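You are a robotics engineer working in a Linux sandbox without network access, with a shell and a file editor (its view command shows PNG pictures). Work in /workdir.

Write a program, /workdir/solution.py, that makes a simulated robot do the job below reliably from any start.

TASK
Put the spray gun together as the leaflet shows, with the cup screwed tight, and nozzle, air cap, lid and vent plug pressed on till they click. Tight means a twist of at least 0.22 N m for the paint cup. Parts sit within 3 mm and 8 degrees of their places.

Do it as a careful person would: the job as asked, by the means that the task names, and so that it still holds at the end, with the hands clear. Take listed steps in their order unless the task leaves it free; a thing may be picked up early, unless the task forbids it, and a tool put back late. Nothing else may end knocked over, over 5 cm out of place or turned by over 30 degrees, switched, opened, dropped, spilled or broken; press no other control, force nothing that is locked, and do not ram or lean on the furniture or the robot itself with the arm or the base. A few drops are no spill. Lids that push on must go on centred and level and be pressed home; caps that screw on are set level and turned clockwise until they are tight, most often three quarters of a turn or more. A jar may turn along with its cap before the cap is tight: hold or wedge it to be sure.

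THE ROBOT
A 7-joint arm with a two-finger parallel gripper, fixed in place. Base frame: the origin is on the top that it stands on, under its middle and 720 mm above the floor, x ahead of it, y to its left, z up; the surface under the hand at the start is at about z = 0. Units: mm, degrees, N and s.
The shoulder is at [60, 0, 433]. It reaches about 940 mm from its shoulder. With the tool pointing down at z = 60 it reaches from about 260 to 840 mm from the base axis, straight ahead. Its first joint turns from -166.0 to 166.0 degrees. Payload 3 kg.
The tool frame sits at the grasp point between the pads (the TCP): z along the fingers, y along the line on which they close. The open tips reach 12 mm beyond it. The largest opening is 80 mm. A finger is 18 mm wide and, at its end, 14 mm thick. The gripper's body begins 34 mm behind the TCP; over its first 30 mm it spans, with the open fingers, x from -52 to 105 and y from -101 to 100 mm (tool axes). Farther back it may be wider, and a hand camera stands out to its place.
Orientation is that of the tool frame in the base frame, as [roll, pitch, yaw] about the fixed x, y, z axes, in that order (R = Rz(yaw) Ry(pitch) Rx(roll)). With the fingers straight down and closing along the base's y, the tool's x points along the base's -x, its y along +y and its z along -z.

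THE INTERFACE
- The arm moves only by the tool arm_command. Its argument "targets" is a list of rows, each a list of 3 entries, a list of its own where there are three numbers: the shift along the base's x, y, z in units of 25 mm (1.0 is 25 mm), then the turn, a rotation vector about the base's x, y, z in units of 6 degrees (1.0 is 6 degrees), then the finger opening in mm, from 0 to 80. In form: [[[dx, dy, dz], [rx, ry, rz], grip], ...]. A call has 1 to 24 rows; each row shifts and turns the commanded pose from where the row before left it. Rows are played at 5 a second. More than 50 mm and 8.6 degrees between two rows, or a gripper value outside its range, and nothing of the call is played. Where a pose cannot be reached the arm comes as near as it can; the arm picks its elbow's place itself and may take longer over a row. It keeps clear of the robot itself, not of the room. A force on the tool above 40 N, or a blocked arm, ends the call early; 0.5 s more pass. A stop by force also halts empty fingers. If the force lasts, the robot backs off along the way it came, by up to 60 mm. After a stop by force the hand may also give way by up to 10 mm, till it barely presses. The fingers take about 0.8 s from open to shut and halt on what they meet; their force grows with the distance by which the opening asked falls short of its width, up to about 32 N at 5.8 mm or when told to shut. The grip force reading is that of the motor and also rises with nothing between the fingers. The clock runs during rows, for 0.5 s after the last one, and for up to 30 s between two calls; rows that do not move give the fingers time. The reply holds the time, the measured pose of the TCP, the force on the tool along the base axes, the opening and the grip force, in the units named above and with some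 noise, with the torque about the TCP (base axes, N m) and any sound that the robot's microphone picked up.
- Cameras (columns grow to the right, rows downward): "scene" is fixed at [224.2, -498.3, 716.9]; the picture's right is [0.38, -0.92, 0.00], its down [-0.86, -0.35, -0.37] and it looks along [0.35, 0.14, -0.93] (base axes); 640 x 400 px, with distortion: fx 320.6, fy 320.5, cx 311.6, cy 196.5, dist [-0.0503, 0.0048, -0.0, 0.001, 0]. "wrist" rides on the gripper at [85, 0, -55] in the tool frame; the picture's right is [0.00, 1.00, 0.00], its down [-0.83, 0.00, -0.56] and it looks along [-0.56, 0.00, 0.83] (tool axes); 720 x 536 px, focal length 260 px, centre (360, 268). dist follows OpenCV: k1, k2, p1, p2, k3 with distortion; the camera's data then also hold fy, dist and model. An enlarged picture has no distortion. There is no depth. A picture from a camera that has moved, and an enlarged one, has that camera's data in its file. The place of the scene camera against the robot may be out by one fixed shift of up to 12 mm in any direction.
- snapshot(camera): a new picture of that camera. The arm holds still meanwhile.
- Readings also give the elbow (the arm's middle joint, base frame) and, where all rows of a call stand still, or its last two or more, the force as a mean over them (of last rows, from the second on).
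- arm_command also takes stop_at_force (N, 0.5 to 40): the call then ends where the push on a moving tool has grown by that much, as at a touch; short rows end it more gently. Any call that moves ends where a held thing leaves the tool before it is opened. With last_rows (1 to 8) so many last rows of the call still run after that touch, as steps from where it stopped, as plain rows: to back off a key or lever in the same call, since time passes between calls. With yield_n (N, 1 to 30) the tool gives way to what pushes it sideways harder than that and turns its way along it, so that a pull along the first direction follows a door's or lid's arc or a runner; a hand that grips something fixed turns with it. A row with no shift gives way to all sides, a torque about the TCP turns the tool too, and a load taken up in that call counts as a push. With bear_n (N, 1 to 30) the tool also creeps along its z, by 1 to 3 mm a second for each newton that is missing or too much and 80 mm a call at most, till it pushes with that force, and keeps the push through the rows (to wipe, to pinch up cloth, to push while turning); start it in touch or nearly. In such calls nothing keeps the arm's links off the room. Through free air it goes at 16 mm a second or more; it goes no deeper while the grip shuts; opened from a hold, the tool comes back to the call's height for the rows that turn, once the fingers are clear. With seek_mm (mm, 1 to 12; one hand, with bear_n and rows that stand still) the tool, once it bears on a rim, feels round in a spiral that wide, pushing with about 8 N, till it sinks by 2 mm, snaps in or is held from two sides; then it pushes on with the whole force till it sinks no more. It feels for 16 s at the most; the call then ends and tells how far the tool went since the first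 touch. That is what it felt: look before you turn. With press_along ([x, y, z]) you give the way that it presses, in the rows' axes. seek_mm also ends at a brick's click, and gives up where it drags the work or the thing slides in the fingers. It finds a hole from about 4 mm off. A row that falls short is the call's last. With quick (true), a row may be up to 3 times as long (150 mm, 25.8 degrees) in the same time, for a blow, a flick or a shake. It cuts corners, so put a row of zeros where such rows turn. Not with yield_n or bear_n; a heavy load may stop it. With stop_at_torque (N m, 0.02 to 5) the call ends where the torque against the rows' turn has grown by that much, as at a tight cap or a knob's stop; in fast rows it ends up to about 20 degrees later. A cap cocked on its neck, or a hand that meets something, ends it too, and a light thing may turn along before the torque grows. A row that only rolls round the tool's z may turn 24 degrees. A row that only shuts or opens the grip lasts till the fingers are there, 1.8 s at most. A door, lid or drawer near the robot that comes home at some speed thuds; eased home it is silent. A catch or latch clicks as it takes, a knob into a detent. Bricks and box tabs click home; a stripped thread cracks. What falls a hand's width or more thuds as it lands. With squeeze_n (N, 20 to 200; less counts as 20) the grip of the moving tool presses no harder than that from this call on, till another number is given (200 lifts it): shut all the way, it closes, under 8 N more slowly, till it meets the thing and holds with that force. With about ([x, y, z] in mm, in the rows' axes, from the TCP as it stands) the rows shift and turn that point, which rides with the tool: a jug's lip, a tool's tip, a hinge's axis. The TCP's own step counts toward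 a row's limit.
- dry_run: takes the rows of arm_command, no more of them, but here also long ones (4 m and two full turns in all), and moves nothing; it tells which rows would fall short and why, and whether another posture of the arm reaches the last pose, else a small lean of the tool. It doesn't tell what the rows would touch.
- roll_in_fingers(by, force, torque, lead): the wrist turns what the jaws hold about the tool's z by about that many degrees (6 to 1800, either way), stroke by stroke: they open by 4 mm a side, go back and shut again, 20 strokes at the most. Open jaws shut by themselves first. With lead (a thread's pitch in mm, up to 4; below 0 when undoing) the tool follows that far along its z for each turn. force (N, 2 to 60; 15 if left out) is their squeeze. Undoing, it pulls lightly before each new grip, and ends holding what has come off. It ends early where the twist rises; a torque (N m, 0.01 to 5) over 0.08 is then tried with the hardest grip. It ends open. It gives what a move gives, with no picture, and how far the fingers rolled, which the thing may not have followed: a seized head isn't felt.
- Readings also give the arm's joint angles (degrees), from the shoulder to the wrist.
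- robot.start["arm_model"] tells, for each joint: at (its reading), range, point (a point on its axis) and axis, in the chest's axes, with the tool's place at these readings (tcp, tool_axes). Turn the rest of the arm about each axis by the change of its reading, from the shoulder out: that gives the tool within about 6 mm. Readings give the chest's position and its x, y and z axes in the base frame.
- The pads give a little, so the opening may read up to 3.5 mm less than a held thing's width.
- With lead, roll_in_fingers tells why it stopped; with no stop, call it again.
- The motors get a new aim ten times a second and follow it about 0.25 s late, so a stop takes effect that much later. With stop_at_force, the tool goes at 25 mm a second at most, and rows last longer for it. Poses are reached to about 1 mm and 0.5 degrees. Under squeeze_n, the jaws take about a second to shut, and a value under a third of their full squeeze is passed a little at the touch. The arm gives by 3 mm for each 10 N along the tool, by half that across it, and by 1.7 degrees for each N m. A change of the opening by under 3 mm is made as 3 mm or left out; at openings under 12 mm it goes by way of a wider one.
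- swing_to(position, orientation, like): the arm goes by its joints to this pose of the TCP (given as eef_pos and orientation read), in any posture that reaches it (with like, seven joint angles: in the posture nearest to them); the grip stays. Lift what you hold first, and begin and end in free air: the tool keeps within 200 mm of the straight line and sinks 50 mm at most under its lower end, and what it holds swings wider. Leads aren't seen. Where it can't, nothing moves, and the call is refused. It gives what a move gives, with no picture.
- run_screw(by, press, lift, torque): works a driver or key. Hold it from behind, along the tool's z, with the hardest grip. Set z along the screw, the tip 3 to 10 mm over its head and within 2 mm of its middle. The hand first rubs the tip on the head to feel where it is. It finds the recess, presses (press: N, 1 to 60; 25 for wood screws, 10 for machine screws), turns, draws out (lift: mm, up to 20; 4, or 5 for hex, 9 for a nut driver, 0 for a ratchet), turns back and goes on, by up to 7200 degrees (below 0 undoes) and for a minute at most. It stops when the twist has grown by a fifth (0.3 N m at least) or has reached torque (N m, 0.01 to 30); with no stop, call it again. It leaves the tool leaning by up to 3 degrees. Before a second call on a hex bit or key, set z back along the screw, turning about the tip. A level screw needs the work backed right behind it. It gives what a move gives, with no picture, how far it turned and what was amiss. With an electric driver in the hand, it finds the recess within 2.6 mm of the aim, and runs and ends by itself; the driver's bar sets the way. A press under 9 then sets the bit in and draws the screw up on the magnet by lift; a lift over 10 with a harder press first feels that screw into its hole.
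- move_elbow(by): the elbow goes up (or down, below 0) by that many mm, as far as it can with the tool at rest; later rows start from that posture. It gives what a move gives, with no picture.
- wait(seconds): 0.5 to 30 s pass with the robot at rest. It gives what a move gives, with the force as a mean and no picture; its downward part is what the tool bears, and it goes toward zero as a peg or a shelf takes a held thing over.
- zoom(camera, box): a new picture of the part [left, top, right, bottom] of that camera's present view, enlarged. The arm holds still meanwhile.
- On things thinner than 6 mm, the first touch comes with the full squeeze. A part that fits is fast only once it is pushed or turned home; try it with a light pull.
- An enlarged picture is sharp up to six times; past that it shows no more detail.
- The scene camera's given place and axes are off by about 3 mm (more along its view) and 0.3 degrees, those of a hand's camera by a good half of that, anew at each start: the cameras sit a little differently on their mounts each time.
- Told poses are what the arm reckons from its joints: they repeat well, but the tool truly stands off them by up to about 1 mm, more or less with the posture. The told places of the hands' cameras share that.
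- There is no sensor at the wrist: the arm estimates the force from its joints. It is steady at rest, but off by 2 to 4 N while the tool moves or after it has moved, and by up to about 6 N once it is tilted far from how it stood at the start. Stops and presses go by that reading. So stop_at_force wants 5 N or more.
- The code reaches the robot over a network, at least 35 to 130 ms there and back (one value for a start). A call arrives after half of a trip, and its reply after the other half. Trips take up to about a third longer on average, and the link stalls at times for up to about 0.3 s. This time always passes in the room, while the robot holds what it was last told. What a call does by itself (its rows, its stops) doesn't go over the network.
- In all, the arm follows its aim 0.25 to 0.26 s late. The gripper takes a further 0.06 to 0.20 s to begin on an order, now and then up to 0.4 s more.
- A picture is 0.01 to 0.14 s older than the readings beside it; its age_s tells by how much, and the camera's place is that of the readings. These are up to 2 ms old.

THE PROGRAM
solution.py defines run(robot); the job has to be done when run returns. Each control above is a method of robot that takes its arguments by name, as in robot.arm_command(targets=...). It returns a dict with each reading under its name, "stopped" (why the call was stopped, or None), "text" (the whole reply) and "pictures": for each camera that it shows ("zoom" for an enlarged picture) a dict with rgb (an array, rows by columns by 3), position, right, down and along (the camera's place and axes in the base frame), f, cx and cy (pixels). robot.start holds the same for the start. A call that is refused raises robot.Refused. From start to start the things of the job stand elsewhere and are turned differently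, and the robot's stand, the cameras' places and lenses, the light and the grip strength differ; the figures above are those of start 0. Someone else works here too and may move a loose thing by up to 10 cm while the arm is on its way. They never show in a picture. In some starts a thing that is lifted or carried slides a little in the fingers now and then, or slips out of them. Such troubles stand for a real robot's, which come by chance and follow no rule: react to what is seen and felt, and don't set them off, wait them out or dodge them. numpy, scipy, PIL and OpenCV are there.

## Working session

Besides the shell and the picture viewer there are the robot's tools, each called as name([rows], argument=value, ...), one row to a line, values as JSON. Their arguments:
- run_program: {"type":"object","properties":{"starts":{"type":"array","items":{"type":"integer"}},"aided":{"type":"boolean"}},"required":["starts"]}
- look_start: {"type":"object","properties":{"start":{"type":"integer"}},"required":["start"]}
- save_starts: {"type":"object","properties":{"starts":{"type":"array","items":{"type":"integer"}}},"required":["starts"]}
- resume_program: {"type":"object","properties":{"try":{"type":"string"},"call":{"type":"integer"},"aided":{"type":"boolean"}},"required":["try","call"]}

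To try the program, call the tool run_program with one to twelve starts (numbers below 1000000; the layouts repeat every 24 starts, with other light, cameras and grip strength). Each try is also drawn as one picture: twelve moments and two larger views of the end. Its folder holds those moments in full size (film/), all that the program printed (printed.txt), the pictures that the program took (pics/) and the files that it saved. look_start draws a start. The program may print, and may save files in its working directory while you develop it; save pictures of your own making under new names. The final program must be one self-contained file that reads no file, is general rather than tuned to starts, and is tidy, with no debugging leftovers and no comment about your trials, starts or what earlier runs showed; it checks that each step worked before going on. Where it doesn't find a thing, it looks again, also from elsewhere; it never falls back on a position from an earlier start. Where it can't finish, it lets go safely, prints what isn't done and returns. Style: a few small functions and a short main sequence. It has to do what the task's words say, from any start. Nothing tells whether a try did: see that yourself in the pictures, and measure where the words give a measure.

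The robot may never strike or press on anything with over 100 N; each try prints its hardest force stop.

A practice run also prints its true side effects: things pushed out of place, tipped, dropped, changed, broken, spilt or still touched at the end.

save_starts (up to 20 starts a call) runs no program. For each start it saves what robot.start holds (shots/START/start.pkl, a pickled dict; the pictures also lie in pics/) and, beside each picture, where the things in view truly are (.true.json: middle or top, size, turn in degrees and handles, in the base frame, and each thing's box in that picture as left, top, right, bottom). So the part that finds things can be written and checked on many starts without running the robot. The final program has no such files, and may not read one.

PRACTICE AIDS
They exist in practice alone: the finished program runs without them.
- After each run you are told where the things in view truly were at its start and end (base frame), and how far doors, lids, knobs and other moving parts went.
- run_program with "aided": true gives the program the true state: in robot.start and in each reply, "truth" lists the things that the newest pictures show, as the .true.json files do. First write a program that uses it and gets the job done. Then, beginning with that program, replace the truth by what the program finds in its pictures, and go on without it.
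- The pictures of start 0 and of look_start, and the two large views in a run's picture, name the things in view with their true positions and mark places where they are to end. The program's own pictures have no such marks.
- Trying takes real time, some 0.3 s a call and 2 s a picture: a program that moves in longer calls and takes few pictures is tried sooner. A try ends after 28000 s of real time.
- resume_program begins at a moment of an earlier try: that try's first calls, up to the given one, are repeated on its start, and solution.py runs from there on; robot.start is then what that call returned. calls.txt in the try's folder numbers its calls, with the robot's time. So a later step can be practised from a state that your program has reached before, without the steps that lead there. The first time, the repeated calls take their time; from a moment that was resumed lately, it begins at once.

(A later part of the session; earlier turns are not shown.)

```bash
cd /workdir; cat src/65_handling.py src/39_parts.py src/45_finding.py
```

```text
# ---------------------------------------------------------------- taking parts and laying them down

def tilts_for_laying(part, pose):
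    """The tilts at which to lay a part down: as it lies or, if that is upside down, best turned to a better rest."""
    same = min(part.tilts, key=lambda tilt: abs(tilt - angle_between(pose[:3, 2], Z)))
    turned = [same - 90, same - 75, same - 55] if same > 120 else []
    return sorted(turned, key=lambda tilt: min(abs(tilt - rest) for rest in part.tilts if rest < 120)) + [same]


def choose_taking(job, part, bearable):
    """Plans for taking a loose part, and a goal to lay it at first if going straight on costs more than is bearable."""
    pose = job.loose[part]
    direct = plan_taking(job.arm, part, pose, seat_goal(part, job.seat(part)))
    if direct and direct[0].cost < bearable:
        return direct, None
    for tilt in tilts_for_laying(part, pose):
        goal = table_goal(job.room, job.bench, part, tilt, pose[:3, 3])
        moves = plan_taking(job.arm, part, pose, goal, loose=True)
        if moves and (not direct or moves[0].cost < direct[0].cost - 3):
            return moves, goal
    if not direct:
        raise NoWay("there is no way to take it")
    return direct, None


def hover(arm, plans):
    """Bring the open hand over a part, by the first plan that the arm can get to."""
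    arm.grip(80)
    for plan in plans[:4]:
        try:
            arm.travel(hovering(plan.tool), plan.posture)
            return plan
        except NoWay as trouble:
            problem = trouble
    raise problem


def carried_along(part, before, after):
    """The shift and turn on the table that take a part from one pose to the other."""
    start, end = part.middle(before), part.middle(after)
    turn = np.degrees(np.arctan2(np.cross(before[:3, 2], after[:3, 2])[2], before[:2, 2] @ after[:2, 2]))
    turn = turn if abs(before[2, 2]) < 0.97 else 0.0
    return shift([end[0], end[1], start[2]]) @ spin(Z, turn) @ shift(-start)


def shut_on(job, part, held):
    """Shut the fingers on a part, which then has that pose in the tool's frame."""
    arm = job.arm
    arm.grip(0)
    arm.rest()
    arm.part, arm.held, arm.offers = part, held, 0
    job.forget(part)


def close_on(job, part, plan):
    """Go down on a part from above it, shut the fingers and lift it."""
    arm, tool = job.arm, plan.tool
    arm.grip(plan.opening)
    job.room.failed.append(tool)
    if not arm.can_follow([backed(tool, 24), tool, shift(LIFT * Z) @ tool, hovering(tool)]):
        raise Trouble("the arm cannot get down to it")
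    arm.move(backed(tool, 24), stop_at_force=12)
    arm.move(backed(tool, 5), step=5, stop_at_force=8)
    arm.settle(backed(tool, 5))
    arm.line(backed(arm.aim, -5), step=1.7, stop_at_force=7)
    if norm(arm.pose[:3, 3] - tool[:3, 3]) > 3:
        raise Trouble("the fingers met something")
    shut_on(job, part, shift([1, 0, 1] * local(arm.pose, tool[:3, 3])) @ plan.held)
    job.room.failed.pop()
    arm.move(shift(LIFT * Z) @ tool, step=5)
    arm.move(hovering(tool), step=15)


def take(job, part, bearable):
    """Take a loose part; gives the goal at which to lay it down first, if any."""
    plans, goal = choose_taking(job, part, bearable)
    for _ in range(4):
        pose = job.loose[part]
        plan = hover(job.arm, plans)
        if not look_before_taking(job, part):
            if not look_again(job, part):
                raise Trouble("it is no longer where it was")
            hover(job.arm, [plan])
        seen = job.loose[part]
        change = carried_along(part, pose, seen)
        tool, expected = change @ plan.tool, change @ pose
        way = [backed(tool, back) for back in (0, 8, 20)]
        fingers, body = least_gaps(job.room, np.array([way]), part, plan.opening, part.width)
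        still = norm(part.middle(seen) - part.middle(pose)) < 6 and angle_between(seen[:3, 2], pose[:3, 2]) < 8
        rolled = part is CAP and norm(np.cross(seen[:3, 0], expected[:3, 0])) > 0.1
        if still and not rolled and fingers > 0.2 and body > 0.5:
            close_on(job, part, plan._replace(tool=tool))
            return goal
        plans, goal = choose_taking(job, part, bearable)
    raise Trouble("it does not hold still")


def let_go(job, known):
    """Open the fingers, note where the part is left, and take the hand away."""
    arm, part = job.arm, job.arm.part
    job.note(part, arm.pose @ arm.held, known)
    arm.part = None
    arm.grip(min(80, arm.width + 9))
    arm.move(backed(arm.pose, BACK_OFF), step=11)
    arm.grip(80)


def ways_to_lay(job, goal):
    """Options (cost, poses) for laying down the part in the hand: at the goal, else at any tilt, else from higher."""
    arm, part = job.arm, job.arm.part
    rolls = [spin(Z, roll) for roll in range(0, 180, 15 if part is CAP else 180)]
    goals = [goal] if goal else []
    goals += [table_goal(job.room, job.bench, part, tilt, arm.pose[:3, 3])
              for tilt in sorted(part.tilts, key=lambda tilt: abs(tilt - angle_between(part.seat.pose[:3, 2], Z)))]
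    for drop in (0, 4, 10, 25):
        for goal in goals:
            poses = np.concatenate([shift(drop * Z) @ goal.poses @ roll for roll in rolls])
            options = ways_to_set(job.room, part, goal._replace(poses=poses), arm.held)
            if arm.choose(options, effort=1):
                return options
    raise Trouble("there is no way to lay it down")


def lay_down(job, goal=None):
    """Lay the part in the hand gently on an open spot of the table."""
    arm, options = job.arm, ways_to_lay(job, goal)
    tool = options[arm.carry_to_best(options)][1][2]
    arm.move(shift(6 * Z) @ tool, step=5, stop_at_force=10)
    arm.line(shift(-1.5 * Z) @ tool, step=1.5, stop_at_force=6)
    let_go(job, job.loose)


def can_go_on(job, part):
    """Whether the fingers hold the part across its band, in a way that lets it go on the gun."""
    arm = job.arm
    lean = np.degrees(np.arctan2(-arm.held[0, 2], -arm.held[2, 2]))
    across = abs(arm.width - part.width + 0.7) <= 3 and abs(arm.held[1, 2]) <= 0.12
    if not across or lean > part.leans[1] + 9 or arm.offers > 1:
        return False
    options = ways_to_set(job.room, part, seat_goal(part, job.seat(part)), arm.held, least=-2)
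    return bool(arm.choose(options, effort=1))


def look_again(job, part):
    """Look closely for a loose part where it should be; tells whether it is there."""
    seen = look_closely(job, part, job.loose[part])
    job.forget(part)
    if seen:
        job.note(part, seen.pose, job.loose)
    return bool(seen)


def push_clear(job, part):
    """Push a part that cannot be taken where it lies to a more open spot."""
    arm, pose = job.arm, job.loose[part]
    pushes = plan_pushing(arm, part, pose)
    if not pushes:
        raise NoWay("there is no way to take it or to push it")
    arm.grip(pushes[0][1])
    options = [(cost, poses) for cost, opening, poses in pushes if opening == arm.opening]
    _, start, _, end, _ = options[arm.go_to_best(options)][1]
    job.room.failed.append(start)
    arm.move(backed(start, 15), stop_at_force=10)
    arm.move(start, step=3, stop_at_force=7)
    arm.line(end, step=4, stop_at_force=10)
    job.note(part, shift((arm.pose - start)[:3, 3] * [1, 1, 0]) @ pose, job.loose)
    arm.move(backed(arm.pose, BACK_OFF), step=11)
    if look_again(job, part) and norm(part.middle(job.loose[part]) - part.middle(pose)) > 4:
        job.room.failed.pop()


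def fetch(job, part):
    """Get a part into the fingers so that it can go on the gun."""
    for attempt in range(5):
        goal = None
        if not job.arm.part:
            survey(job, [part])
            if part not in job.loose:
                raise Trouble("it was not found")
            try:
                goal = take(job, part, bearable=8 + 4 * attempt)
            except NoWay:
                if part in job.loose and look_again(job, part):
                    push_clear(job, part)
                continue
        if look_in_hand(job) and not goal and can_go_on(job, part):
            return
        lay_down(job, goal)
        look_again(job, part)
    raise Trouble("it could not be taken the right way")


# ---------------------------------------------------------------- the parts

Grasp = namedtuple("Grasp", "cost held")
PAD_MIDDLE, PAD_HALF = 3.2 * Z, 8.8

# A part's place in the gun's frame, and distances from there along its axis: where it is clear of all that is on
# the gun, where it meets its socket, how near it stays on by itself, and how near the grip can bring it.
Seat = namedtuple("Seat", "pose clear meets stays proud")

# How the fingers press a part home: the height of the face they bear on, and their opening.
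Press = namedtuple("Press", "face opening")


class Part:
    """A part of the gun. Its frame has the origin at the end that goes on first, and z back along its axis.

    tilts are the angles from upright at which it can rest. band is the (from, to, radius) stretch where the fingers
    hold it. leans are the best angle between the fingers and the way it goes on, and the largest at which the hand
    camera still sees it go on.
    """

    def __init__(self, name, outline, tilts, band, leans, seat, press=None, clicks=False, horns=False):
        self.name, self.tilts, self.band, self.leans, self.seat, self.press = name, tilts, band, leans, seat, press
        self.shape, self.clicks = Shape([Lathe(outline)]), clicks
        self.outline = np.array(outline + [(3, 35)] * horns, float)
        (self.radius, self.length), self.width = self.outline.max(0), 2 * band[2]
        self.size = 0.75 * np.hypot(self.radius, self.length / 2)
        self.cloud = self.shape.lathes[0].surface(self.size / 28)
        self.bare_from = 22.1 if horns else np.inf
        self.rolls = (0, 180) if horns else range(0, 360, 15)
        self.slices = [(26, 35, 15.5)] * horns
        for a, b in zip(outline, outline[1:]):
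            steps = np.linspace(a, b, int(abs(b[0] - a[0]) / 4) + 2)
            self.slices += [(p[1], q[1], max(p[0], q[0])) for p, q in zip(steps, steps[1:]) if q[1] > p[1]]

    def middle(self, pose):
        return carry(pose, (0, 0, self.length / 2))

    def coloured_from(self, eye):
        """The points of its coloured surface that its bare end, if any, does not hide from an eye in its frame."""
        points = self.cloud[self.cloud[:, 2] < self.bare_from]
        for height in (self.bare_from, self.bare_from + 4) if eye[2] > self.bare_from + 4 else ():
            crossing = points + (eye - points) * (height - points[:, 2:]) / (eye[2] - points[:, 2:])
            points = points[norm(crossing[:, :2]) > self.radius - 0.1]
        return points

    def corners(self, pose, margin=0.0):
        sides = [-self.radius - margin, self.radius + margin]
        return carry(pose, grid(sides, sides, [-margin, self.length + margin]))

    def blocks(self, pose):
        return [rod(pose, (0, 0, low), (0, 0, high), radius) for low, high, radius in self.slices]

    @cached_property
    def skin(self):
        """Points round its outside."""
        rings = {(h, radius) for low, high, radius in self.slices
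                 for h in np.linspace(low, high, int((high - low) / 12) + 2)}
        return np.array([radius * heading(angle) + h * Z for h, radius in rings for angle in range(0, 360, 15)])

    def balls(self, pose):
        return np.column_stack([carry(pose, self.skin[::2]), np.zeros(len(self.skin) // 2)])

    def lying(self, tilt):
        """Its pose at that tilt on a level surface through the origin, with its middle on the z axis."""
        axis = carry(spin(Y, tilt), Z)
        return frame(-axis * X * self.length / 2 - Z * (self.outline @ [-axis[0], axis[2]]).min(), axis, Y)

    @cached_property
    def grasps(self):
        """For each lean of the fingers, the ways to hold it, the best first. The fingers close along its x."""
        low, high, radius = self.band
        half, found = (high - low) / 2, {}
        offsets = grid(np.arange(-half - 11, half + 11, max(0.4, half / 8)), np.arange(-9, 9.1, 1.0))
        for lean in np.arange(-135, 136, 7.5):
            aside, _, ahead = spin(Y, lean)[:3, :3].T
            middles = offsets @ [ahead, aside]
            band = middles[:, None] + np.linspace(-half, half, 90)[:, None] * ahead
            touching = np.abs(band).max(2) < PAD_HALF - 0.4
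            touch = touching.mean(1) * 2 * half / min(2 * half, 14)
            off_middle = norm((band * touching[..., None]).sum(1)) / np.maximum(touching.sum(1), 1)
            costs = 5 * np.maximum(0, 1 - touch) + (off_middle / 7) ** 2 + (offsets[:, 0] / max(half, 20)) ** 2 / 3
            found[lean] = [Grasp(costs[k], frame(PAD_MIDDLE + middles[k] + (low + half) * ahead, -ahead, Y))
                           for k in np.argsort(costs) if touch[k] > 0.5]
        return found


def upright(height):
    return shift((0, 0, height))


NOZZLE = Part(
    "nozzle",
    [(0, 0), (4, 0), (5, 1), (5, 7.8), (9.35, 7.8), (9.35, 18.65), (6.9, 18.65), (2.05, 21.2), (1.75, 25.75),
     (0, 25.75)],
    tilts=(0, 57, 90, 137), band=(8, 18.6, 9.4), leans=(-90, 60),
    seat=Seat(BARREL @ upright(38.2), 8, 8, 5.6, 3), press=Press(18.65, 14), clicks=True)
CAP = Part(
    "air cap",
    [(13.6, 22), (13.6, 1), (14.6, 0), (17.2, 0), (17.2, 22.05), (16.9, 26.1), (2.8, 26.1), (2.8, 22)],
    tilts=(0, 90, 142), band=(1, 25, 17.2), leans=(-90, 15),
    seat=Seat(BARREL @ upright(38), 26, 8, 3.8, 0), press=Press(35, 14), clicks=True, horns=True)
STRAINER = Part(
    "strainer",
    [(0, 0), (5.7, 0), (5.7, 11.5), (8.5, 11.5), (8.5, 13.3), (5.45, 13.3), (5.45, 37.5), (0, 37.5)],
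    tilts=(0, 97, 180), band=(14, 37.5, 5.5), leans=(0, 75),
    seat=Seat(upright(149.2), 11.5, 11.5, 5, 0))
SEAL = Part(
    "seal",
    [(9.9, 4.5), (9.9, 0), (14.5, 0), (14.5, 4.5), (9.9, 4.5)],
    tilts=(0, 90), band=(0, 4.5, 14.5), leans=(0, 60),
    seat=Seat(upright(146.5), 41, 15, 11.5, 1), press=Press(4.5, 23))
CUP = Part(
    "cup",
    [(10.9, 20), (10.9, 0), (14.6, 0), (14.6, 20.2), (25.1, 32.9), (25.1, 81.9), (22.8, 81.9), (22.8, 34)],
    tilts=(0, 72, 90, 180), band=(34, 81, 25.1), leans=(60, 105),
    seat=Seat(upright(151), 36, 11, 6.5, 4))
SIEVE = Part(
    "sieve",
    [(0, 0), (16.5, 0), (21, 18), (24.8, 18), (24.8, 20), (19.45, 20), (14.75, 2.2), (4.5, 2.2), (4.5, 31.8),
     (0, 31.8)],
    tilts=(0, 65, 150, 180), band=(23, 31.8, 4.5), leans=(0, 60),
    seat=Seat(upright(215), 18, 10, 5, 0))
LID = Part(
    "lid",
    [(25.3, 8), (25.3, 0), (28.4, 0), (28.4, 10), (8.5, 31.2), (8.5, 36.1), (4.9, 36.1), (3.9, 35.1), (3.9, 28)],
    tilts=(0, 127, 180), band=(0, 10, 28.4), leans=(0, 75),
    seat=Seat(upright(225), 23, 11, 5.5, 0), press=Press(36.1, 3), clicks=True)
PLUG = Part(
    "vent plug",
    [(0, 0), (2.6, 0), (3.55, 1), (3.55, 8), (7.85, 8), (7.85, 19.8), (0, 19.8)],
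    tilts=(0, 58, 90, 180), band=(8, 19.8, 7.9), leans=(45, 75),
    seat=Seat(upright(253.1), 8, 8, 5.0, 3), press=Press(19.8, 3), clicks=True)
PARTS = [NOZZLE, CAP, STRAINER, SEAL, CUP, SIEVE, LID, PLUG]

# The bare face of the air cap, which hides its colour from above, and the two square horns on it.
CAP_FACE = Lathe([(0, 26.1), (16.9, 26.1), (17.2, 22)]).surface(0.8)
HORN_CORNERS = grid((9.2, 14.8), (-3.1, 3.1), (27.3, 33.9))
HORNS = Shape(lines=[carry(side, (a, b)) for side in (BASE, spin(Z, 180)) for a in HORN_CORNERS for b in HORN_CORNERS
                     if (a < b).sum() == 1 and (a <= b).all()],
              blocks=[box(side, (9.5, -2.8, 26), (14.5, 2.8, 33.6)) for side in (BASE, spin(Z, 180))],
              screens=CAP.shape.lathes)


# ---------------------------------------------------------------- finding things in pictures

# The shades of each thing. A shade obeys rules that weigh (redness, blueness, lightness, 1) against the table.
COLOURS = {
    "gun": [[(-3, 3, 0, -2.2), (0, 6, 0, -2.2)]],
    "leaflet": [[(0, 16, -2.5, -1.2), (0, 0, 4, 3.6)]],
    "nozzle": [[(0, -8, 1.8, -3.0), (-16, -8, 0, -0.2), (7, 1.8, 0, 1.0)]],
    "air cap": [[(4, 2, 0, -3.2)]],
    "bare face": [[(0, 16, 0, -1.4), (0, -6, 0, 3.4), (0, 0, 3, 4.2), (6, 0, 0, 2.0)]],
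    "strainer": [[(0, -6, 0, -2.4), (-9, -3, 0, -0.6), (6, 0, 0, 1.2)]],
    "seal": [[(-8, 0, 0, -1.6), (3.3, -10, 0, 0.6)]],
    "cup": [[(0, 18, -3.5, -1.3), (0, 0, 3, 2.7), (6, 0, 0, 2.0)]],
    "sieve": [[(10, 5, 0, -1.6), (-4, 0, 0, 6.0)], [(0, -12, 3.5, -2.8), (12, 2.5, 0, -0.8)]],
    "lid": [[(0, 9, -2, -1.6), (0, 0, -4, -2.2), (5, 0, 0, 1.7), (-5, 0, 0, 2.2)]],
    "vent plug": [[(-8, 0, 0, -2.0), (-3.3, 10, 0, -0.4), (0, -8, 0, 3.6)]]}
Sighting = namedtuple("Sighting", "score pose share", defaults=[0.0])


def coloured(picture, part, shape, pose):
    """The share of a part's visible surface that has its colour in the picture."""
    points = shape.lathes[0].surface(part.radius / 6)
    points = carry(pose, points[shape.in_sight(points, local(pose, picture.eye))])
    columns, rows = picture.project(points[picture.shows(points)]).astype(int).T
    return (picture.likeness(COLOURS[part.name])[rows, columns] > 0).sum() / max(len(rows), 1)


def overlap(picture, part, pose, covers):
    """How well the area that a part fills at a pose agrees with the patch of its colour, from 0 to 1."""
    distance = norm(part.middle(pose) - picture.eye)
    shrink = max(1.0, picture.f * part.size / 20 / distance)
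    seen = picture.likeness(COLOURS[part.name], shrink) > 0
    pixels = picture.project(carry(pose, part.coloured_from(local(pose, picture.eye))))
    pixels = (pixels[picture.holds(pixels)] + 0.5) / shrink
    columns, rows = np.minimum(pixels, np.array(seen.shape[::-1]) - 1).astype(int).T
    inside = np.zeros(seen.shape, np.uint8)
    inside[rows, columns] = 1
    inside = cv2.morphologyEx(inside, cv2.MORPH_CLOSE, np.ones((3, 3), np.uint8))
    rows, columns = np.nonzero(cv2.dilate(inside, np.ones((13, 13), np.uint8)))
    rays = picture.rays((np.column_stack([columns, rows]) + 0.5) * shrink - 0.5)
    free = ~picture.hidden(picture.eye + distance * rays, covers)
    inside, seen = inside[rows, columns][free] > 0, seen[rows, columns][free]
    return (inside & seen).sum() / max((inside | seen).sum(), 1)


def sighting(picture, part, guess, slack, reach, covers, doubt=0.0, **options):
    """A part fitted to a picture from a guess, scored by its edges and its colour, less the doubt about the guess."""
    pose, share = fit(part.shape, guess, [picture], slack, reach, covers, **options)
    return Sighting(share + 0.5 * overlap(picture, part, pose, covers) - doubt, pose, share)


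def best(sightings):
    return max(sightings, key=lambda seen: seen.score)


def match_outline(likeness, pixels):
    """Slide the area that the pixels fill over a likeness map; gives the best agreement and the shift to it."""
    rim, slide = 3, 12
    corner = pixels.min(0).round().astype(int) - rim
    spots = pixels.round().astype(int) - corner
    inside = np.zeros(spots.max(0)[::-1] + rim + 1, np.uint8)
    inside[spots[:, 1], spots[:, 0]] = 1
    inside = cv2.morphologyEx(inside, cv2.MORPH_CLOSE, np.ones((2, 2), np.uint8), anchor=(0, 0))
    around = cv2.dilate(inside, np.ones((2 * rim - 1, 2 * rim - 1), np.uint8)) - inside
    template = (0.55 * inside / inside.sum() - 0.45 * around / around.sum()).astype(np.float32)
    move = np.array([[1, 0, slide - corner[0]], [0, 1, slide - corner[1]]], float)
    window = cv2.warpAffine(likeness, move, np.array(inside.shape[::-1]) + 2 * slide)
    _, score, _, where = cv2.minMaxLoc(cv2.matchTemplate(window, template, cv2.TM_CCORR))
    return score, np.array(where) - slide


def colour_matches(picture, name, cloud_from, size, poses, height_at, free, shrink):
    """Lay a thing in the given poses over the patches of its colour; for each patch, its best sightings.

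    cloud_from gives its coloured surface for an eye, height_at the height of what it would rest on; size is its radius.
    """
    likeness = picture.likeness(COLOURS[name], shrink)
    likeness *= cv2.resize(free.astype(np.float32), likeness.shape[::-1], interpolation=cv2.INTER_AREA)
    patches = cv2.GaussianBlur(np.maximum(likeness, 0), (0, 0), 6)
    rows, columns = np.nonzero((patches == cv2.dilate(patches, np.ones((15, 15)))) & (patches > 0.07))
    found = []
    for k in np.argsort(-patches[rows, columns])[:7]:
        patch, matches = (np.array([columns[k], rows[k]]) + 0.5) * shrink - 0.5, []
        for pose in poses:
            points = carry(pose, cloud_from(local(pose, -400 * picture.rays(patch))))
            if not len(points):
                continue
            middle = points.mean(0)
            offset = picture.at_height(patch, height_at(patch, middle[2]) + middle[2]) - middle
            if not 3 < picture.f * size / norm(offset + middle - picture.eye) / shrink < 40:
                break
            score, slid = match_outline(likeness, (picture.project(points + offset) + 0.5) / shrink - 0.5)
            pixel = patch + slid * shrink
            offset = picture.at_height(pixel, height_at(pixel, middle[2]) + middle[2]) - middle
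            matches.append(Sighting(score, shift(offset) @ pose))
        found.append(sorted(matches, key=lambda match: -match.score))
    return sorted((matches for matches in found if matches), key=lambda matches: -matches[0].score)


def pixel_grid(picture, step=4):
    columns, rows = np.meshgrid(*(np.arange(step / 2, size, step) for size in picture.rgb.shape[1::-1]))
    return np.dstack([columns, rows])


def gun_sightings(picture):
    """The places and headings at which the gun may stand in a picture, the likeliest first."""
    handle = carry(shift((-56, 0, 120)) @ spin(Y, 14), grid(np.arange(-13, 14, 2), (-10, 0, 10), np.arange(-90, 0, 2)))
    cloud = np.vstack([lathe.surface(2.0) for lathe in GUN.lathes] + [handle])
    cloud = cloud[(cloud[:, 0] > -78) & (cloud[:, 0] < 38) & (cloud[:, 2] < 147)]
    pixels = pixel_grid(picture)
    free = picture.rays(pixels)[..., 2] < -0.25
    distance = norm(picture.at_height(np.array(picture.rgb.shape[1::-1]) / 2, 110) - picture.eye)
    shrink = max(1.0, picture.f / distance / 0.5)
    poses = [spin(Z, angle) for angle in range(0, 360, 10)]
    return colour_matches(picture, "gun", lambda eye: cloud, 30, poses, lambda pixel, height: 0.0, free, shrink)


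def alike(one, other):
    return abs(one[2, 2] - other[2, 2]) < 0.01 and angle_between(one[:3, 0], other[:3, 0]) < 40


def confirmed(matches, shape, picture, slack, reach, covers=()):
    """The sighting that does best when its colour match is joined by a fit of its edges."""
    tried = []
    for match in matches:
        is_new = not any(alike(match.pose, other.pose) for other in tried)
        if is_new and match.score > matches[0].score - 0.15 and len(tried) < 9:
            tried.append(match)
    fitted = [(match.score, *fit(shape, match.pose, [picture], slack, reach, covers)) for match in tried]
    return best(Sighting((score + 2 * share) / 3, pose, share) for score, pose, share in fitted)


def with_horns(picture, pose):
    """The pose of the air cap, rolled about its axis to where the picture shows its horns; None if it doesn't."""
    def agreement(roll):
        _, offsets, strengths, scales = edge_evidence(picture, HORNS, pose @ spin(Z, roll), 1.0, ())
        near = np.exp(-0.5 * (offsets / np.hypot(0.35, 0.6 / scales)[:, None]) ** 2)
        return (strengths * near).max(1).sum() / max(len(scales), 80)

    rough = max(range(-90, 90, 5), key=agreement)
    roll = max(range(rough - 4, rough + 5), key=agreement)
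    return pose @ spin(Z, roll) if agreement(roll) > 0.4 else None


def part_sightings(picture, part, bench, covers):
    """The poses in which a part may lie on the bench in a picture, the likeliest first."""
    pixels = pixel_grid(picture)
    points = picture.at_height(pixels, 35.0).reshape(-1, 3)
    free = (bench.on_table(points) & ~picture.hidden(points, covers)).reshape(pixels.shape[:2])
    if not free.any():
        return []
    shrink = max(1.0, picture.f * part.size / np.median(norm(points[free.ravel()] - picture.eye)) / 11)

    def height_at(pixel, middle):
        return next(z for z in (26, 18, 5, 0) if bench.height_under(picture.at_height(pixel, z + middle)) >= z)

    def by_colour(name, cloud_from, tilts):
        poses = [spin(Z, yaw) @ part.lying(tilt) for tilt in tilts for yaw in range(0, 360 if tilt % 180 else 1, 15)]
        patches = colour_matches(picture, name, cloud_from, part.size, poses, height_at, free, shrink)
        return [confirmed(matches, part.shape, picture, (3, 3, 0.5, 2, 2, 8), 0.3 * part.size, covers)
                for matches in patches[:3] if matches[0].score > 0.3]

    found = by_colour(part.name, part.coloured_from, part.tilts)
    if part is CAP:
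        faces = by_colour("bare face", lambda eye: CAP_FACE, [0])
        found += [seen for seen in faces if with_horns(picture, seen.pose) is not None]
    return sorted(found, key=lambda seen: -seen.score)


def find_leaflet(picture, gun):
    """The pose of the middle of the leaflet's foot, from its white edges against the table, and how well they match."""
    pixels = pixel_grid(picture)
    free = ~picture.hidden(picture.at_height(pixels, 0.0).reshape(-1, 3)).reshape(pixels.shape[:2])
    likeness = picture.likeness(COLOURS["leaflet"]) * cv2.resize(free.astype(np.float32), picture.rgb.shape[1::-1])
    edge = np.vstack([grid(np.linspace(-200, 200, 24), [0], [4]), grid([-210, 210], [0], np.linspace(15, 150, 8))])
    inward = np.where(edge[:, 2:] < 5, Z, -np.sign(edge[:, :1]) * X)
    points = carry(LEAFLET_SLOPE, np.array([edge + 6 * inward, edge - 7 * inward]))
    spots = grid(np.arange(-200, 201, 6), np.arange(60, 330, 4), [0])
    found = []
    for angle in range(-24, 25, 2):
        placed = carry(gun, spots[:, None, None] + carry(spin(Z, angle), points))
        pixels = picture.project(placed).reshape(len(spots), -1, 2).astype(np.float32)
        inside, outside = np.split(cv2.remap(likeness, pixels, None, cv2.INTER_LINEAR), 2, axis=1)
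        scores = (inside - outside).mean(1) / 2
        found.append(Sighting(scores.max(), gun @ shift(spots[scores.argmax()]) @ spin(Z, angle)))
    return best(found)
```

```bash
cd /workdir; cat dev/hooks.py dev/stress.py dev/lg.sh dev/st.py dev/lib.py dev/sh.py; python3 dev/st.py 044 | cut -c1-220 | head -120
```

```text
# ================= dev hooks (not in the final program)
import pickle,time,functools,sys
np.set_printoptions(precision=2,suppress=True,linewidth=200)
FULL={'nozzle':'fluid nozzle','air cap':'air cap','strainer':'paint strainer','seal':'cup seal','cup':'paint cup','sieve':'cup sieve','lid':'cup lid','vent plug':'vent plug'}
_S=dict(n=0,job=None,calls=0,fits=[],depth=0,truth={},clock=0,log=None)
_print=print
def log(*a):
    if _S['log'] is None: _S['log']=open('log.txt','w')
    _print('%4d %5.0f'%(_S['calls'],_S['clock']),' '*_S['depth'],*a,file=_S['log'],flush=True)
def print(*a,**k): log('>>>',*a); _print(*a,**k) if not str(a[0]).endswith('is on.') else None
def dif(a,b): return np.concatenate(difference(a,b))
def keep(name,p,**kw):
    d={k:v for k,v in p.__dict__.items() if k!='smooth'}; d['rgb']=cv2.imencode('.png',d['rgb'])[1]; d.update(kw); pickle.dump(d,open(name+'.pkl','wb'))
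def show(name,p,items):
    im=(255*(p.rgb/255.)**0.8).astype(np.uint8).copy()
    for k,(shape,pose) in enumerate(items):
        P,T=shape.edges(local(pose,p.eye)); P=carry(pose,P); ok=~p.hidden(P)
        for (x,y) in p.project(P[ok]):
            if abs(x)<5000 and abs(y)<5000: cv2.circle(im,(int(x*16),int(y*16)),20,[(255,0,255),(0,255,0),(0,255,255)][k%3],-1,cv2.LINE_AA,4)
    _S['n']+=1; n='v%03d_%s'%(_S['n'],name.replace(' ','')); cv2.imwrite(n+'.jpg',im[:,:,::-1])
    j=_S['job']; keep(n,p,items=[pose for _,pose in items],gun=j.bench.gun if j.bench else None,mounted={q.name:v for q,v in j.mounted.items()},loose={q.name:v for q,v in j.loose.items()},leaflet=j.room.things.get('leaflet') and [tuple(b) for b in j.room.things['leaflet']]); return n
_SKIP=('stops so far','mean force',"joints allow a turn about the tool's z of",'clock','eef_pos','orientation','ft_force','wrist_torque','gripper_width','grasp_force','joint angles','elbow','chest position','chest axes','truth')
def _call(self,control,_f=Arm.call,**kw):
    try: r=_f(self,control,**kw)
    except Trouble as e:
        log('REFUSED',np.degrees(self.posture),self.pose[:3,3],{k:np.array(v) for k,v in kw.items() if k!='targets'}); raise
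    finally: _S['calls']+=1
    if control=='swing_to': log('   swing',np.array(kw['like']).round(),'got',(np.degrees(self.posture)-kw['like']).round())
    _S['clock']=r.get('clock',_S['clock'])
    for t in r.get('truth',[]) or []: _S['truth'][t['name']]=t
    extra=[l[:160] for l in r.get('text','').splitlines() if l.split(':')[0] not in _SKIP and not l.startswith('stopped')] if control not in('zoom','snapshot') else []
    extra=[l for l in extra if l!='every row is in reach']
    opts={k:v for k,v in kw.items() if k not in('targets','press_along','position','like','orientation','box','camera')}
    if control!='arm_command' and control not in('zoom','snapshot','swing_to','dry_run') or extra or r.get('stopped') or 'bear_n' in kw:
        j=_S['job']; G=j.bench.gun if j and j.bench else BASE
        log('  .',control,opts,'at',local(G,self.pose[:3,3]),'F',np.array(r.get('ft_force',[0,0,0]))@G[:3,:3],'w',self.width,r.get('stopped') or '',extra)
    return r
Arm.call=_call
def _pic(self,points=None,_f=Arm.picture):
    _S['pic']=p=_f(self,points); return p
Arm.picture=_pic
def _init(self,robot,_f=Job.__init__): _f(self,robot); _S['job']=self
Job.__init__=_init
def _fit(shape,guess,*a,_f=fit,**k):
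    r=_f(shape,guess,*a,**k); _S['fits'].append((shape,guess,*r)); return r
fit=_fit
def coloured(*a,_f=coloured):
    _S['col']=r=_f(*a); return r
def wrap(name,after=None):
    f=globals()[name]
    def g(*a,**k):
        t=time.process_time(); n=len(_S['fits']); j=_S['job']; held=j.arm.held; loose=dict(j.loose)
        if after is None: log(name,*[x.name for x in a if isinstance(x,Part)])
        _S['depth']+=1
        try: r=f(*a,**k)
        finally: _S['depth']-=1
        if after: log(name,*after(r,a,_S['fits'][n:],dict(held=held,loose=loose)),'%.1fs'%(time.process_time()-t))
        return r
    globals()[name]=g
def _tr(part,pose):
    t=_S['truth'].get(FULL[part.name]); return ('err',part.middle(pose)-t['centre']) if t else ()
def _best(F): return max(F,key=lambda f:f[3])
def _gl(p): return local(_S['job'].bench.gun,p)
def _plans(r,a,F,o):
    pl=r[0][0]; return a[1].name,'MOVE' if r[1] else 'direct','c%.1f lean %.0f tilt %.0f open %.0f'%(pl.cost,np.degrees(np.arctan2(-pl.held[0,2],-pl.held[2,2])),angle_between(pl.tool[:3,2],-Z),pl.opening-a[1].width),'held',pl.held[:3,3],'at',_gl(a[1].middle(a[0].loose[a[1]])).round()
for n in 'push_clear take close_on lay_down put_on screw_tight get_clear survey'.split(): wrap(n)
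wrap('calibrate_camera',lambda r,a,F,o:(['%.2f'%f[3] for f in F],dif(a[0].told_mount,a[0].mount)))
wrap('find_gun',lambda r,a,F,o:(r[:3,3],sorted(['%.2f'%f[3] for f in F])[::-1][:5],show('gun',_S['pic'],[(GUN,r)])))
wrap('measure_gun',lambda r,a,F,o:(dif(*F[-1][1:3]),'%.2f'%F[-1][3]))
wrap('find_leaflet',lambda r,a,F,o:('%.2f'%r.score,_gl(r.pose[:3,3]),a[0].table_colour,show('leaflet',a[0],[])))
wrap('part_sightings',lambda r,a,F,o:(a[1].name,[('%.2f/%.2f'%(s.score,s.share),_gl(a[1].middle(s.pose)).round().tolist(),round(float(angle_between(s.pose[:3,2],Z)))) for s in r]))
wrap('identify',lambda r,a,F,o:(show('survey',a[1],[(p.shape,a[0].loose[p]) for p in a[2] if p in a[0].loose]),[p.name for p in a[2] if p not in a[0].loose]))
wrap('best_sighting',lambda r,a,F,o:(show('close'+a[1].name,a[2],[(a[1].shape,r.pose)]),))
wrap('choose_taking',_plans)
wrap('look_before_taking',lambda r,a,F,o:(r,dif(o['loose'][a[1]],a[0].loose[a[1]]),'%.2f %.2f'%(F[0][3],_best(F)[3]),*_tr(a[1],a[0].loose[a[1]]),show('pre'+a[1].name,_S['pic'],[(a[1].shape,a[0].loose[a[1]])])))
wrap('look_in_hand',lambda r,a,F,o:(r,dif(o['held'],a[0].arm.held),'%.2f'%F[0][3],'%.2f'%_best(F)[3] if len(F)>1 else '','w',a[0].arm.width,*_tr(a[0].arm.part,a[0].arm.pose@a[0].arm.held),show('hand'+a[0].arm.part.name,_S['pic'],[(a[0].arm.part.shape,a[0].arm.pose@a[0].arm.held)])))
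wrap('look_at_seat',lambda r,a,F,o:(_gl(F[-1][2][:3,3]),'%.2f'%F[-1][3],show('seat'+a[1].name,r[1],[(F[-1][0],F[-1][2])]) if a[0].arm.part else ''))
wrap('look_on_gun',lambda r,a,F,o:(r if r is None else r[:3,3],'%.2f'%_best(F[1:])[3],'col %.2f'%_S['col'],'HELD' if a[0].arm.part else '','tilt %.1f'%(angle_between(r[:3,2],Z) if r is not None else -1),_gl(_S['truth'][FULL[a[1].name]]['centre'])-carry(a[1].seat.pose,Z*a[1].length/2) if _S['truth'] else '',show('on'+a[1].name,_S['pic'],[(_best(F[1:])[0],_best(F[1:])[2] if r is None else F[0][2]@a[1].seat.pose@r),(F[0][0],F[0][2])])))
def _trace(self,poses,_f=Arm.trace,**k):
    if len(poses)>3 and self.part and not k and sys._getframe(1).f_code.co_name=='carry_to_best':
        e=self.room.postures_along([self.pose]+poses,self.balls(),self.posture[None])[1]; r=_f(self,poses,**k)
        log('carry',len(poses),'top %.0f'%max(p[2,3] for p in poses),np.degrees(self.posture).round(),'off',np.degrees(self.posture-e[0]).round() if len(e) else None); return r
    return _f(self,poses,**k)
Arm.trace=_trace
def _gtb(self,o,_f=Arm.go_to_best):
    if self.part: log('SWING with part')
    return _f(self,o)
Arm.go_to_best=_gtb
wrap('with_horns',lambda r,a,F,o:(None if r is None else ('by %.0f'%norm(difference(a[1],r)[1]),'level %.1f'%np.degrees(np.arcsin(r[2,0]))),))
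wrap('feel_in',lambda r,a,F,o:(r,))
wrap('press_home',lambda r,a,F,o:(r,a[0].arm.heard))

# ================= dev: forced drops (the hand is opened on the way) to test recovery
_R=dict(rng=None,left=None,count=Counter(),P=0.9,MAX=1)
def print(*a,**k): log('>>>',*a)
def shut_on(job,part,held,_f=shut_on):
    _R['left']=None; _f(job,part,held)
    if _R['count'][part]<_R['MAX'] and _R['rng'].random()<_R['P']: _R['left']=int(_R['rng'].integers(3,32))
def _trace2(self,poses,_f=Arm.trace,**k):
    if self.part and _R['left'] is not None and not k and sys._getframe(2).f_code.co_name not in('settle',):
        last=sys._getframe(3).f_code.co_name=='put_on' and sys._getframe(2).f_code.co_name=='move'
        if len(poses)>_R['left'] or last:
            cut=min(_R['left'],len(poses)-1); _R['left']=None; part=self.part; _R['count'][part]+=1
            if not self.can_follow(poses): raise Trouble("the arm cannot go that way")
            poses=poses[:cut+2]; rows=self.rows_through(poses); wide=min(80,self.width+8)
            for r in rows[cut:]: r[2]=wide
            self.aim=poses[-1]; self.part=None
            if len(rows)>24: self.call('arm_command',targets=rows[:-20]); rows=rows[-20:]
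            self.opening=wide; self.call('arm_command',targets=rows); self.rest(3); self.grip(0)
            log('>>> DROP',part.name,'at',_gl(self.pose[:3,3]).round(),'w',self.width)
            if self.width>3: self.part=part
            else: raise Trouble('it is not in the fingers')
            return _f(self,poses[-1:])
        _R['left']-=len(poses)
    return _f(self,poses,**k)
Arm.trace=_trace2
class Lost(Exception): pass
def push_clear(job,part,_f=push_clear):
    try: _f(job,part)
    except NoWay as t:
        if 'to push it' not in str(t): raise
        log('>>> Trouble with the x: %s'%t); raise Lost('no way')
def survey(job,parts,_f=survey):
    _f(job,parts)
    if len(parts)==1 and parts[0] not in job.loose:
        _R['count'][parts[0].name]+=1
        if _R['count'][parts[0].name]>2: raise Lost('not found')
def run(robot):
    job=Job(robot); lost=[]
    learn_bench(job); survey(job,PARTS)
    _R['rng']=np.random.default_rng(int(abs(job.bench.gun[0,3])*1000))
    for part in PARTS:
        try:
            assemble(job,part); print(f"The {part.name} is on.")
        except (Trouble,Lost) as t:
            print('LOST',part.name,t); lost.append(part.name)
            if job.arm.part:
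                try: lay_down(job)
                except Trouble: break
            if part is CUP: break
            if part is LID: break
    leave(job); _print('drops',sum(_R['count'][p] for p in PARTS),'lost',lost)
#!/bin/bash
# lg.sh RUNGLOB [grep pattern]
for d in /workdir/runs/$1*; do echo "== $(basename $d)"; grep -v "part_sightings\|   swing \|^ *[0-9]* *[0-9]* *\(survey\|take\|close_on\|put_on\)" $d/log.txt | grep -E "${2:-.}" | sed 's/stopped in row [0-9]*: //; s/; the commanded pose is now the measured one//; s/it sank and bears again, or is held from two sides/SANK/; s/the tool went since the first touch/went/; s/arm_command //; s/the force on the tool changed by as much.*tool got/FSTOP/; s/(the readings are from after the stop)//; s/  */ /g; s/\[ /[/g' | cut -c1-${3:-220}; done
# summary of a stress run: st.py RUNGLOB
import sys,glob,re
for pat in sys.argv[1:]:
  for d in sorted(glob.glob('/workdir/runs/'+pat+'*')):
    try: L=open(d+'/log.txt').read().splitlines()
    except: continue
    print('==',d.split('/')[-1]); cur=[]
    for l in L:
        m=re.search(r'>>> DROP .* at \[(.*?)\]',l)
        if m: cur.append('DROP(%s)'%' '.join(m.group(1).replace('.','').split())); continue
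        m=re.search(r'choose_taking .* (MOVE|direct) (c\S+).* at \[(.*?)\]',l)
        if m: cur.append('%s%s(%s)'%(m.group(1)[0],m.group(2)[1:],' '.join(m.group(3).replace('.','').split()))); continue
        if ' push_clear ' in l: cur.append('push')
        m=re.search(r'>>> Trouble with the .*?: (.*)',l)
        if m and not(cur and cur[-1].startswith('DROP')): cur.append('!'+m.group(1)[:28])
        m=re.search(r'>>> (The (.*) is on|LOST (.*))',l)
        if m:
            k=max([i for i,c in enumerate(cur) if c.startswith('DROP')][:1] or [0]); cur=cur[k:]
            if m.group(3) or any(c[0]=='!' for c in cur) or len(cur)>3: print('  ',l.split()[0],(m.group(2) or 'LOST '+m.group(3)[:8]),' '.join(cur)[:420])
            cur=[]
import glob,pickle,os,sys,time
for _f in sorted(glob.glob('/workdir/src/*.py'))+['/workdir/dev/truthtab.py']:
    exec(compile(open(_f).read(),_f,'exec'))
np.set_printoptions(precision=2,suppress=True,linewidth=200)
def loadpic(f):
    d=pickle.load(open(f,'rb')); p=Picture.__new__(Picture); p.__dict__.update(d)
    if p.rgb.ndim<3: p.rgb=cv2.imdecode(p.rgb,1)
    return p
def pic(i,name): return loadpic(f'/workdir/data/{i}/{name}.pkl')
def gun_true(i): return shift(TRUTH[i]['O'])@spin(Z,TRUTH[i]['a'])
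FULL={'nozzle':'fluid nozzle','cap':'air cap','strainer':'paint strainer','seal':'cup seal','cup':'paint cup','sieve':'cup sieve','lid':'cup lid','plug':'vent plug'}
def sheet(ims,cols,w,out='/workdir/tmp/a.png',labels=None):
    h=int(w*536/720); L=[]
    for k,im in enumerate(ims):
        if im.ndim==2: im=np.dstack([im]*3)
        c=cv2.resize(np.ascontiguousarray(im[:,:,::-1]),(w,h),interpolation=cv2.INTER_AREA)
        cv2.putText(c,str(labels[k] if labels else k),(3,13),0,0.45,(0,0,0),3); cv2.putText(c,str(labels[k] if labels else k),(3,13),0,0.45,(0,255,255),1); L.append(c)
    while len(L)%cols: L.append(L[0]*0)
    cv2.imwrite(out,np.vstack([np.hstack(L[i:i+cols]) for i in range(0,len(L),cols)]))
def overlay(p,items,covers=(),gamma=1.0,up=1):
    im=(255*(p.rgb/255.)**gamma).astype(np.uint8).copy()
    if up>1: im=cv2.resize(im,None,fx=up,fy=up,interpolation=cv2.INTER_CUBIC)
    for k,(shape,pose) in enumerate(items):
        P,T=shape.edges(local(pose,p.eye)); P=carry(pose,P); ok=~p.hidden(P,covers)
        for (x,y) in (p.project(P[ok])+0.5)*up-0.5:
            if abs(x)<5000 and abs(y)<5000: cv2.circle(im,(int(x*16),int(y*16)),20,[(255,0,255),(0,255,0),(0,255,255)][k%3],-1,cv2.LINE_AA,4)
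    return im
if os.path.exists('/workdir/data/mounts.pkl'): MOUNTS=pickle.load(open('/workdir/data/mounts.pkl','rb'))
def cpic(i,name):
    p=pic(i,name); p.pose=p.tool@MOUNTS[i][0]; return p
def wire(p,blocks,im=None,col=(255,0,255),gamma=0.8):
    if im is None: im=(255*(p.rgb/255.)**gamma).astype(np.uint8).copy()
    for b in blocks:
        if b.round:
            a=np.linspace(0,2*np.pi,25); L=[np.column_stack([np.cos(a),np.sin(a),0*a+s])*b.half for s in(-1,1)]
        else:
            C=grid([-1,1],[-1,1],[-1,1]); L=[np.array([c,d])*b.half for c in C for d in C if (c!=d).sum()==1 and c.sum()<d.sum()]
        for l in L:
            W=carry(b.pose,l)
            if local(p.pose,W)[:,2].min()>5: cv2.polylines(im,[(p.project(W)*16).astype(np.int32)],False,col,1,cv2.LINE_AA,4)
    return im
SHORT=dict(zip(PARTS,'nozzle cap strainer seal cup sieve lid plug'.split()))
def true_pose(part,c,yaw,tilt):
    z=Z if tilt<45 else heading(yaw+(-90 if part is NOZZLE else 180))
    P=frame(c,z,np.cross(Z,z) if tilt>=45 else X); return P@shift((0,0,-part.length/2))
def tpose(i,part):
    c,yaw,tilt=TRUTH[i]['T'][FULL[SHORT[part]]]; P=true_pose(part,c,yaw-90*(part is PLUG and i in (2,9,16,21)),tilt)
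    base={NOZZLE:18,CAP:18}.get(part,max(z for z in (0,5,18,26) if z<carry(P,part.skin)[:,2].min()+2)); return shift(Z*(base-carry(P,part.skin)[:,2].min()))@P
def leaflet_true(i):
    c,yaw,_=TRUTH[i]['T']['spray gun leaflet']; return shift((c[0],c[1],0))@spin(Z,yaw)
def scatter(sets,xr,yr,size=(760,760)):
    im=np.full((size[1],size[0],3),255,np.uint8); f=lambda x,y:(((x-xr[0])/(xr[1]-xr[0])*size[0]),((yr[1]-y)/(yr[1]-yr[0])*size[1]))
    for x in np.arange(np.ceil(xr[0]*2)/2,xr[1],0.5): a=int(f(x,0)[0]); im[:,a]=220; cv2.putText(im,'%.1f'%x,(a+2,size[1]-5),0,0.4,(0,0,0))
    for y in np.arange(np.ceil(yr[0]*2)/2,yr[1],0.5): a=min(int(f(0,y)[1]),size[1]-1); im[a]=220; cv2.putText(im,'%.1f'%y,(2,a-2),0,0.4,(0,0,0))
    for (x,y,c) in sets:
        a,b=f(x,y); ok=(a>0)&(a<size[0]-2)&(b>0)&(b<size[1]-2); im[b[ok].astype(int),a[ok].astype(int)]=c[::-1]; im[b[ok].astype(int)+1,a[ok].astype(int)]=c[::-1]
    return im
def table_colour(p,G):
    px=p.project(carry(G,grid(np.arange(-450,450,15),np.arange(-280,120,15),[0]))); px=px[p.holds(px)].astype(int); return np.median(p.rgb[px[:,1],px[:,0]],0)
_tc={}
def cpic(i,name):
    p=pic(i,name); p.pose=p.tool@MOUNTS[i][0]
    if i not in _tc: _tc[i]=table_colour(pic(i,'survey0'),MOUNTS[i][1])
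    p.table_colour=_tc[i]; return p
if os.path.exists('/workdir/data/leaflets.pkl'): LEAF=pickle.load(open('/workdir/data/leaflets.pkl','rb'))
def job_from(f,posture=(0,0,0,100,0,80,-45)):
    p=loadpic(sorted(glob.glob('/workdir/runs/'+f+'*.pkl'))[0]); N={q.name:q for q in PARTS}
    job=Job.__new__(Job); job.room=Room((224,-498,717)); job.loose={}; job.mounted={}
    arm=job.arm=Arm.__new__(Arm); arm.room=job.room; arm.posture=np.radians(posture); arm.width=80; arm.part=None; arm.pose=p.tool
    job.bench=Bench(job.room,p.gun); job.room.things['leaflet']=[Block(*b) for b in p.leaflet]
    for k,v in p.loose.items(): job.note(N[k],v,job.loose)
    for k,v in p.mounted.items(): job.note(N[k],v,job.mounted)
    return job,p
def desc(p,pl,pose):
    lean=np.degrees(np.arctan2(-pl.held[0,2],-pl.held[2,2])); g=pl.tool@pl.held
    return 'c%.1f l%.0f t%.0f o%.0f sk%.0f off%.0f'%(pl.cost,lean,angle_between(pl.tool[:3,2],-Z),pl.opening-p.width,angle_between(g[:3,2],pose[:3,2]),norm(carry(g,Z*sum(p.band[:2])/2)-carry(pose,Z*sum(p.band[:2])/2)))
def topview(room,centre,span=300,extra=(),size=600):
    im=np.full((size,size,3),255,np.uint8); f=lambda P:np.column_stack([(P[:,0]-centre[0])/span*size+size/2,size/2-(P[:,1]-centre[1])/span*size])
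    for n,bl in room.things.items():
        if n in('table','wall'): continue
        for b in bl:
            a=np.linspace(0,2*np.pi,24)
            P=np.vstack([np.column_stack([np.cos(a),np.sin(a),0*a+s])*b.half for s in(-1,1)]) if b.round else grid([-1,1],[-1,1],[-1,1])*b.half
            W=carry(b.pose,P); z=W[:,2].max(); cv2.polylines(im,[cv2.convexHull(f(W).astype(np.int32))],True,(0,0,int(min(255,z*2))),1)
    for P,c in extra:
        for x,y in f(P): cv2.circle(im,(int(x),int(y)),1,c,-1)
    return im
def runpic(run,n,colour=None):
    import json
    f=glob.glob('/workdir/runs/%s/pics/%03d_*.json'%(run,n))[0]; d=json.load(open(f)); d['rgb']=cv2.imread(f[:-4]+'png')[:,:,::-1]
    p=Picture(d); p.tool=p.pose@inverse(MOUNT); p.opening=80
    if colour is not None: p.table_colour=colour
    return p
def bare_job(gun,leaflet=None):
    job=Job.__new__(Job); job.room=Room((224,-498,717)); job.loose={}; job.mounted={}
    arm=job.arm=Arm.__new__(Arm); arm.room=job.room; arm.posture=np.radians((0,0,0,100,0,80,-45)); arm.width=80; arm.part=None
    job.bench=Bench(job.room,gun)
    if leaflet is not None: job.room.things['leaflet']=leaflet_blocks(leaflet)
    return job
import sys,glob,cv2,numpy as np
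d,pat,cols,w=sys.argv[1],sys.argv[2],int(sys.argv[3]),int(sys.argv[4])
fs=sorted(sum((glob.glob(f'/workdir/runs/{d}*/{p}') for p in pat.split(',')),[])); h=int(w*536/720); L=[]
for f in fs:
    if not f.endswith(('jpg','png')): continue
    c=cv2.resize(cv2.imread(f),(w,h),interpolation=cv2.INTER_AREA); t=f.split('/')[3].split('start')[1]+' '+f.split('/')[-1][:-4]
    cv2.putText(c,t,(3,13),0,0.45,(0,0,0),3); cv2.putText(c,t,(3,13),0,0.45,(0,255,255),1); L.append(c)
print(len(L))
while len(L)%cols: L.append(L[0]*0)
cv2.imwrite('/workdir/tmp/a.png',np.vstack([np.hstack(L[i:i+cols]) for i in range(0,len(L),cols)]))
== 044_start150
   269 LOST air cap  DROP(281 -19 80) push M13.5(305 -16 35) !it is not in the fingers. !out of reach. !out of reach. !out of reach. !out of reach. !out of reach. !out of reach. !out of reach.
   716 LOST lid no w DROP(1 -0 300) push !there is no way to take it o
== 044_start151
   354 LOST strainer DROP(0 1 197) push !there is no way to take it o
== 044_start152
   898 vent plug DROP(-221 58 153) d2.2(-142 81 10) M9.6(-140 78 10) d4.8(-39 -201 8)
== 044_start153
   244 LOST nozzle n DROP(68 -1 133)
   435 air cap DROP(84 0 128) M7.1(53 -13 17) M6.5(54 -12 17) d2.8(180 -221 18) d2.7(180 -222 18)
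   484 LOST strainer DROP(5 4 203) push !there is no way to take it o
   741 cup DROP(192 -241 62) d1.4(205 -220 24) !it is not in the fingers. d1.3(112 -204 26)
   880 sieve DROP(155 -28 144) d1.2(137 -24 16) !it is not in the fingers. d1.9(129 -17 16)
   1065 lid DROP(9 -145 191) d7.9(-75 -109 18) !it is not in the fingers. M5.2(-102 -139 18) d8.4(-38 -210 17)
== 044_start154
   432 LOST air cap  DROP(82 1 128)
   1181 vent plug DROP(-135 98 72) d5.9(-116 85 10) !it is not on the gun. d7.8(-160 -94 8)
== 044_start155
   429 air cap DROP(88 3 127) d1.1(-59 -298 17) d3.8(-61 -297 17) !it is not in the fingers. M3.2(37 -385 17) M2.7(37 -388 17) d0.8(40 -241 17) !it is not in the fingers. d1.9(-144 -203 17) d4.1(-144 -202 17)
== 044_start157
   422 air cap DROP(83 -1 127) M3.3(77 -14 17) M3.3(77 -15 17) d3.5(-221 -240 18) d5.0(-221 -239 18) !it is not in the fingers. M4.9(126 157 17) M5.7(126 155 17) d0.7(-214 -239 17) d1.4(-214 -238 17)
   959 vent plug DROP(1 -8 319) d2.0(116 -196 10) M7.5(122 -198 10) d5.8(20 -200 8)
== 044_start158
   347 air cap DROP(109 -10 113) d3.5(-21 107 17) M9.7(-21 103 17) d0.6(81 -240 17) d0.8(81 -241 17)
```

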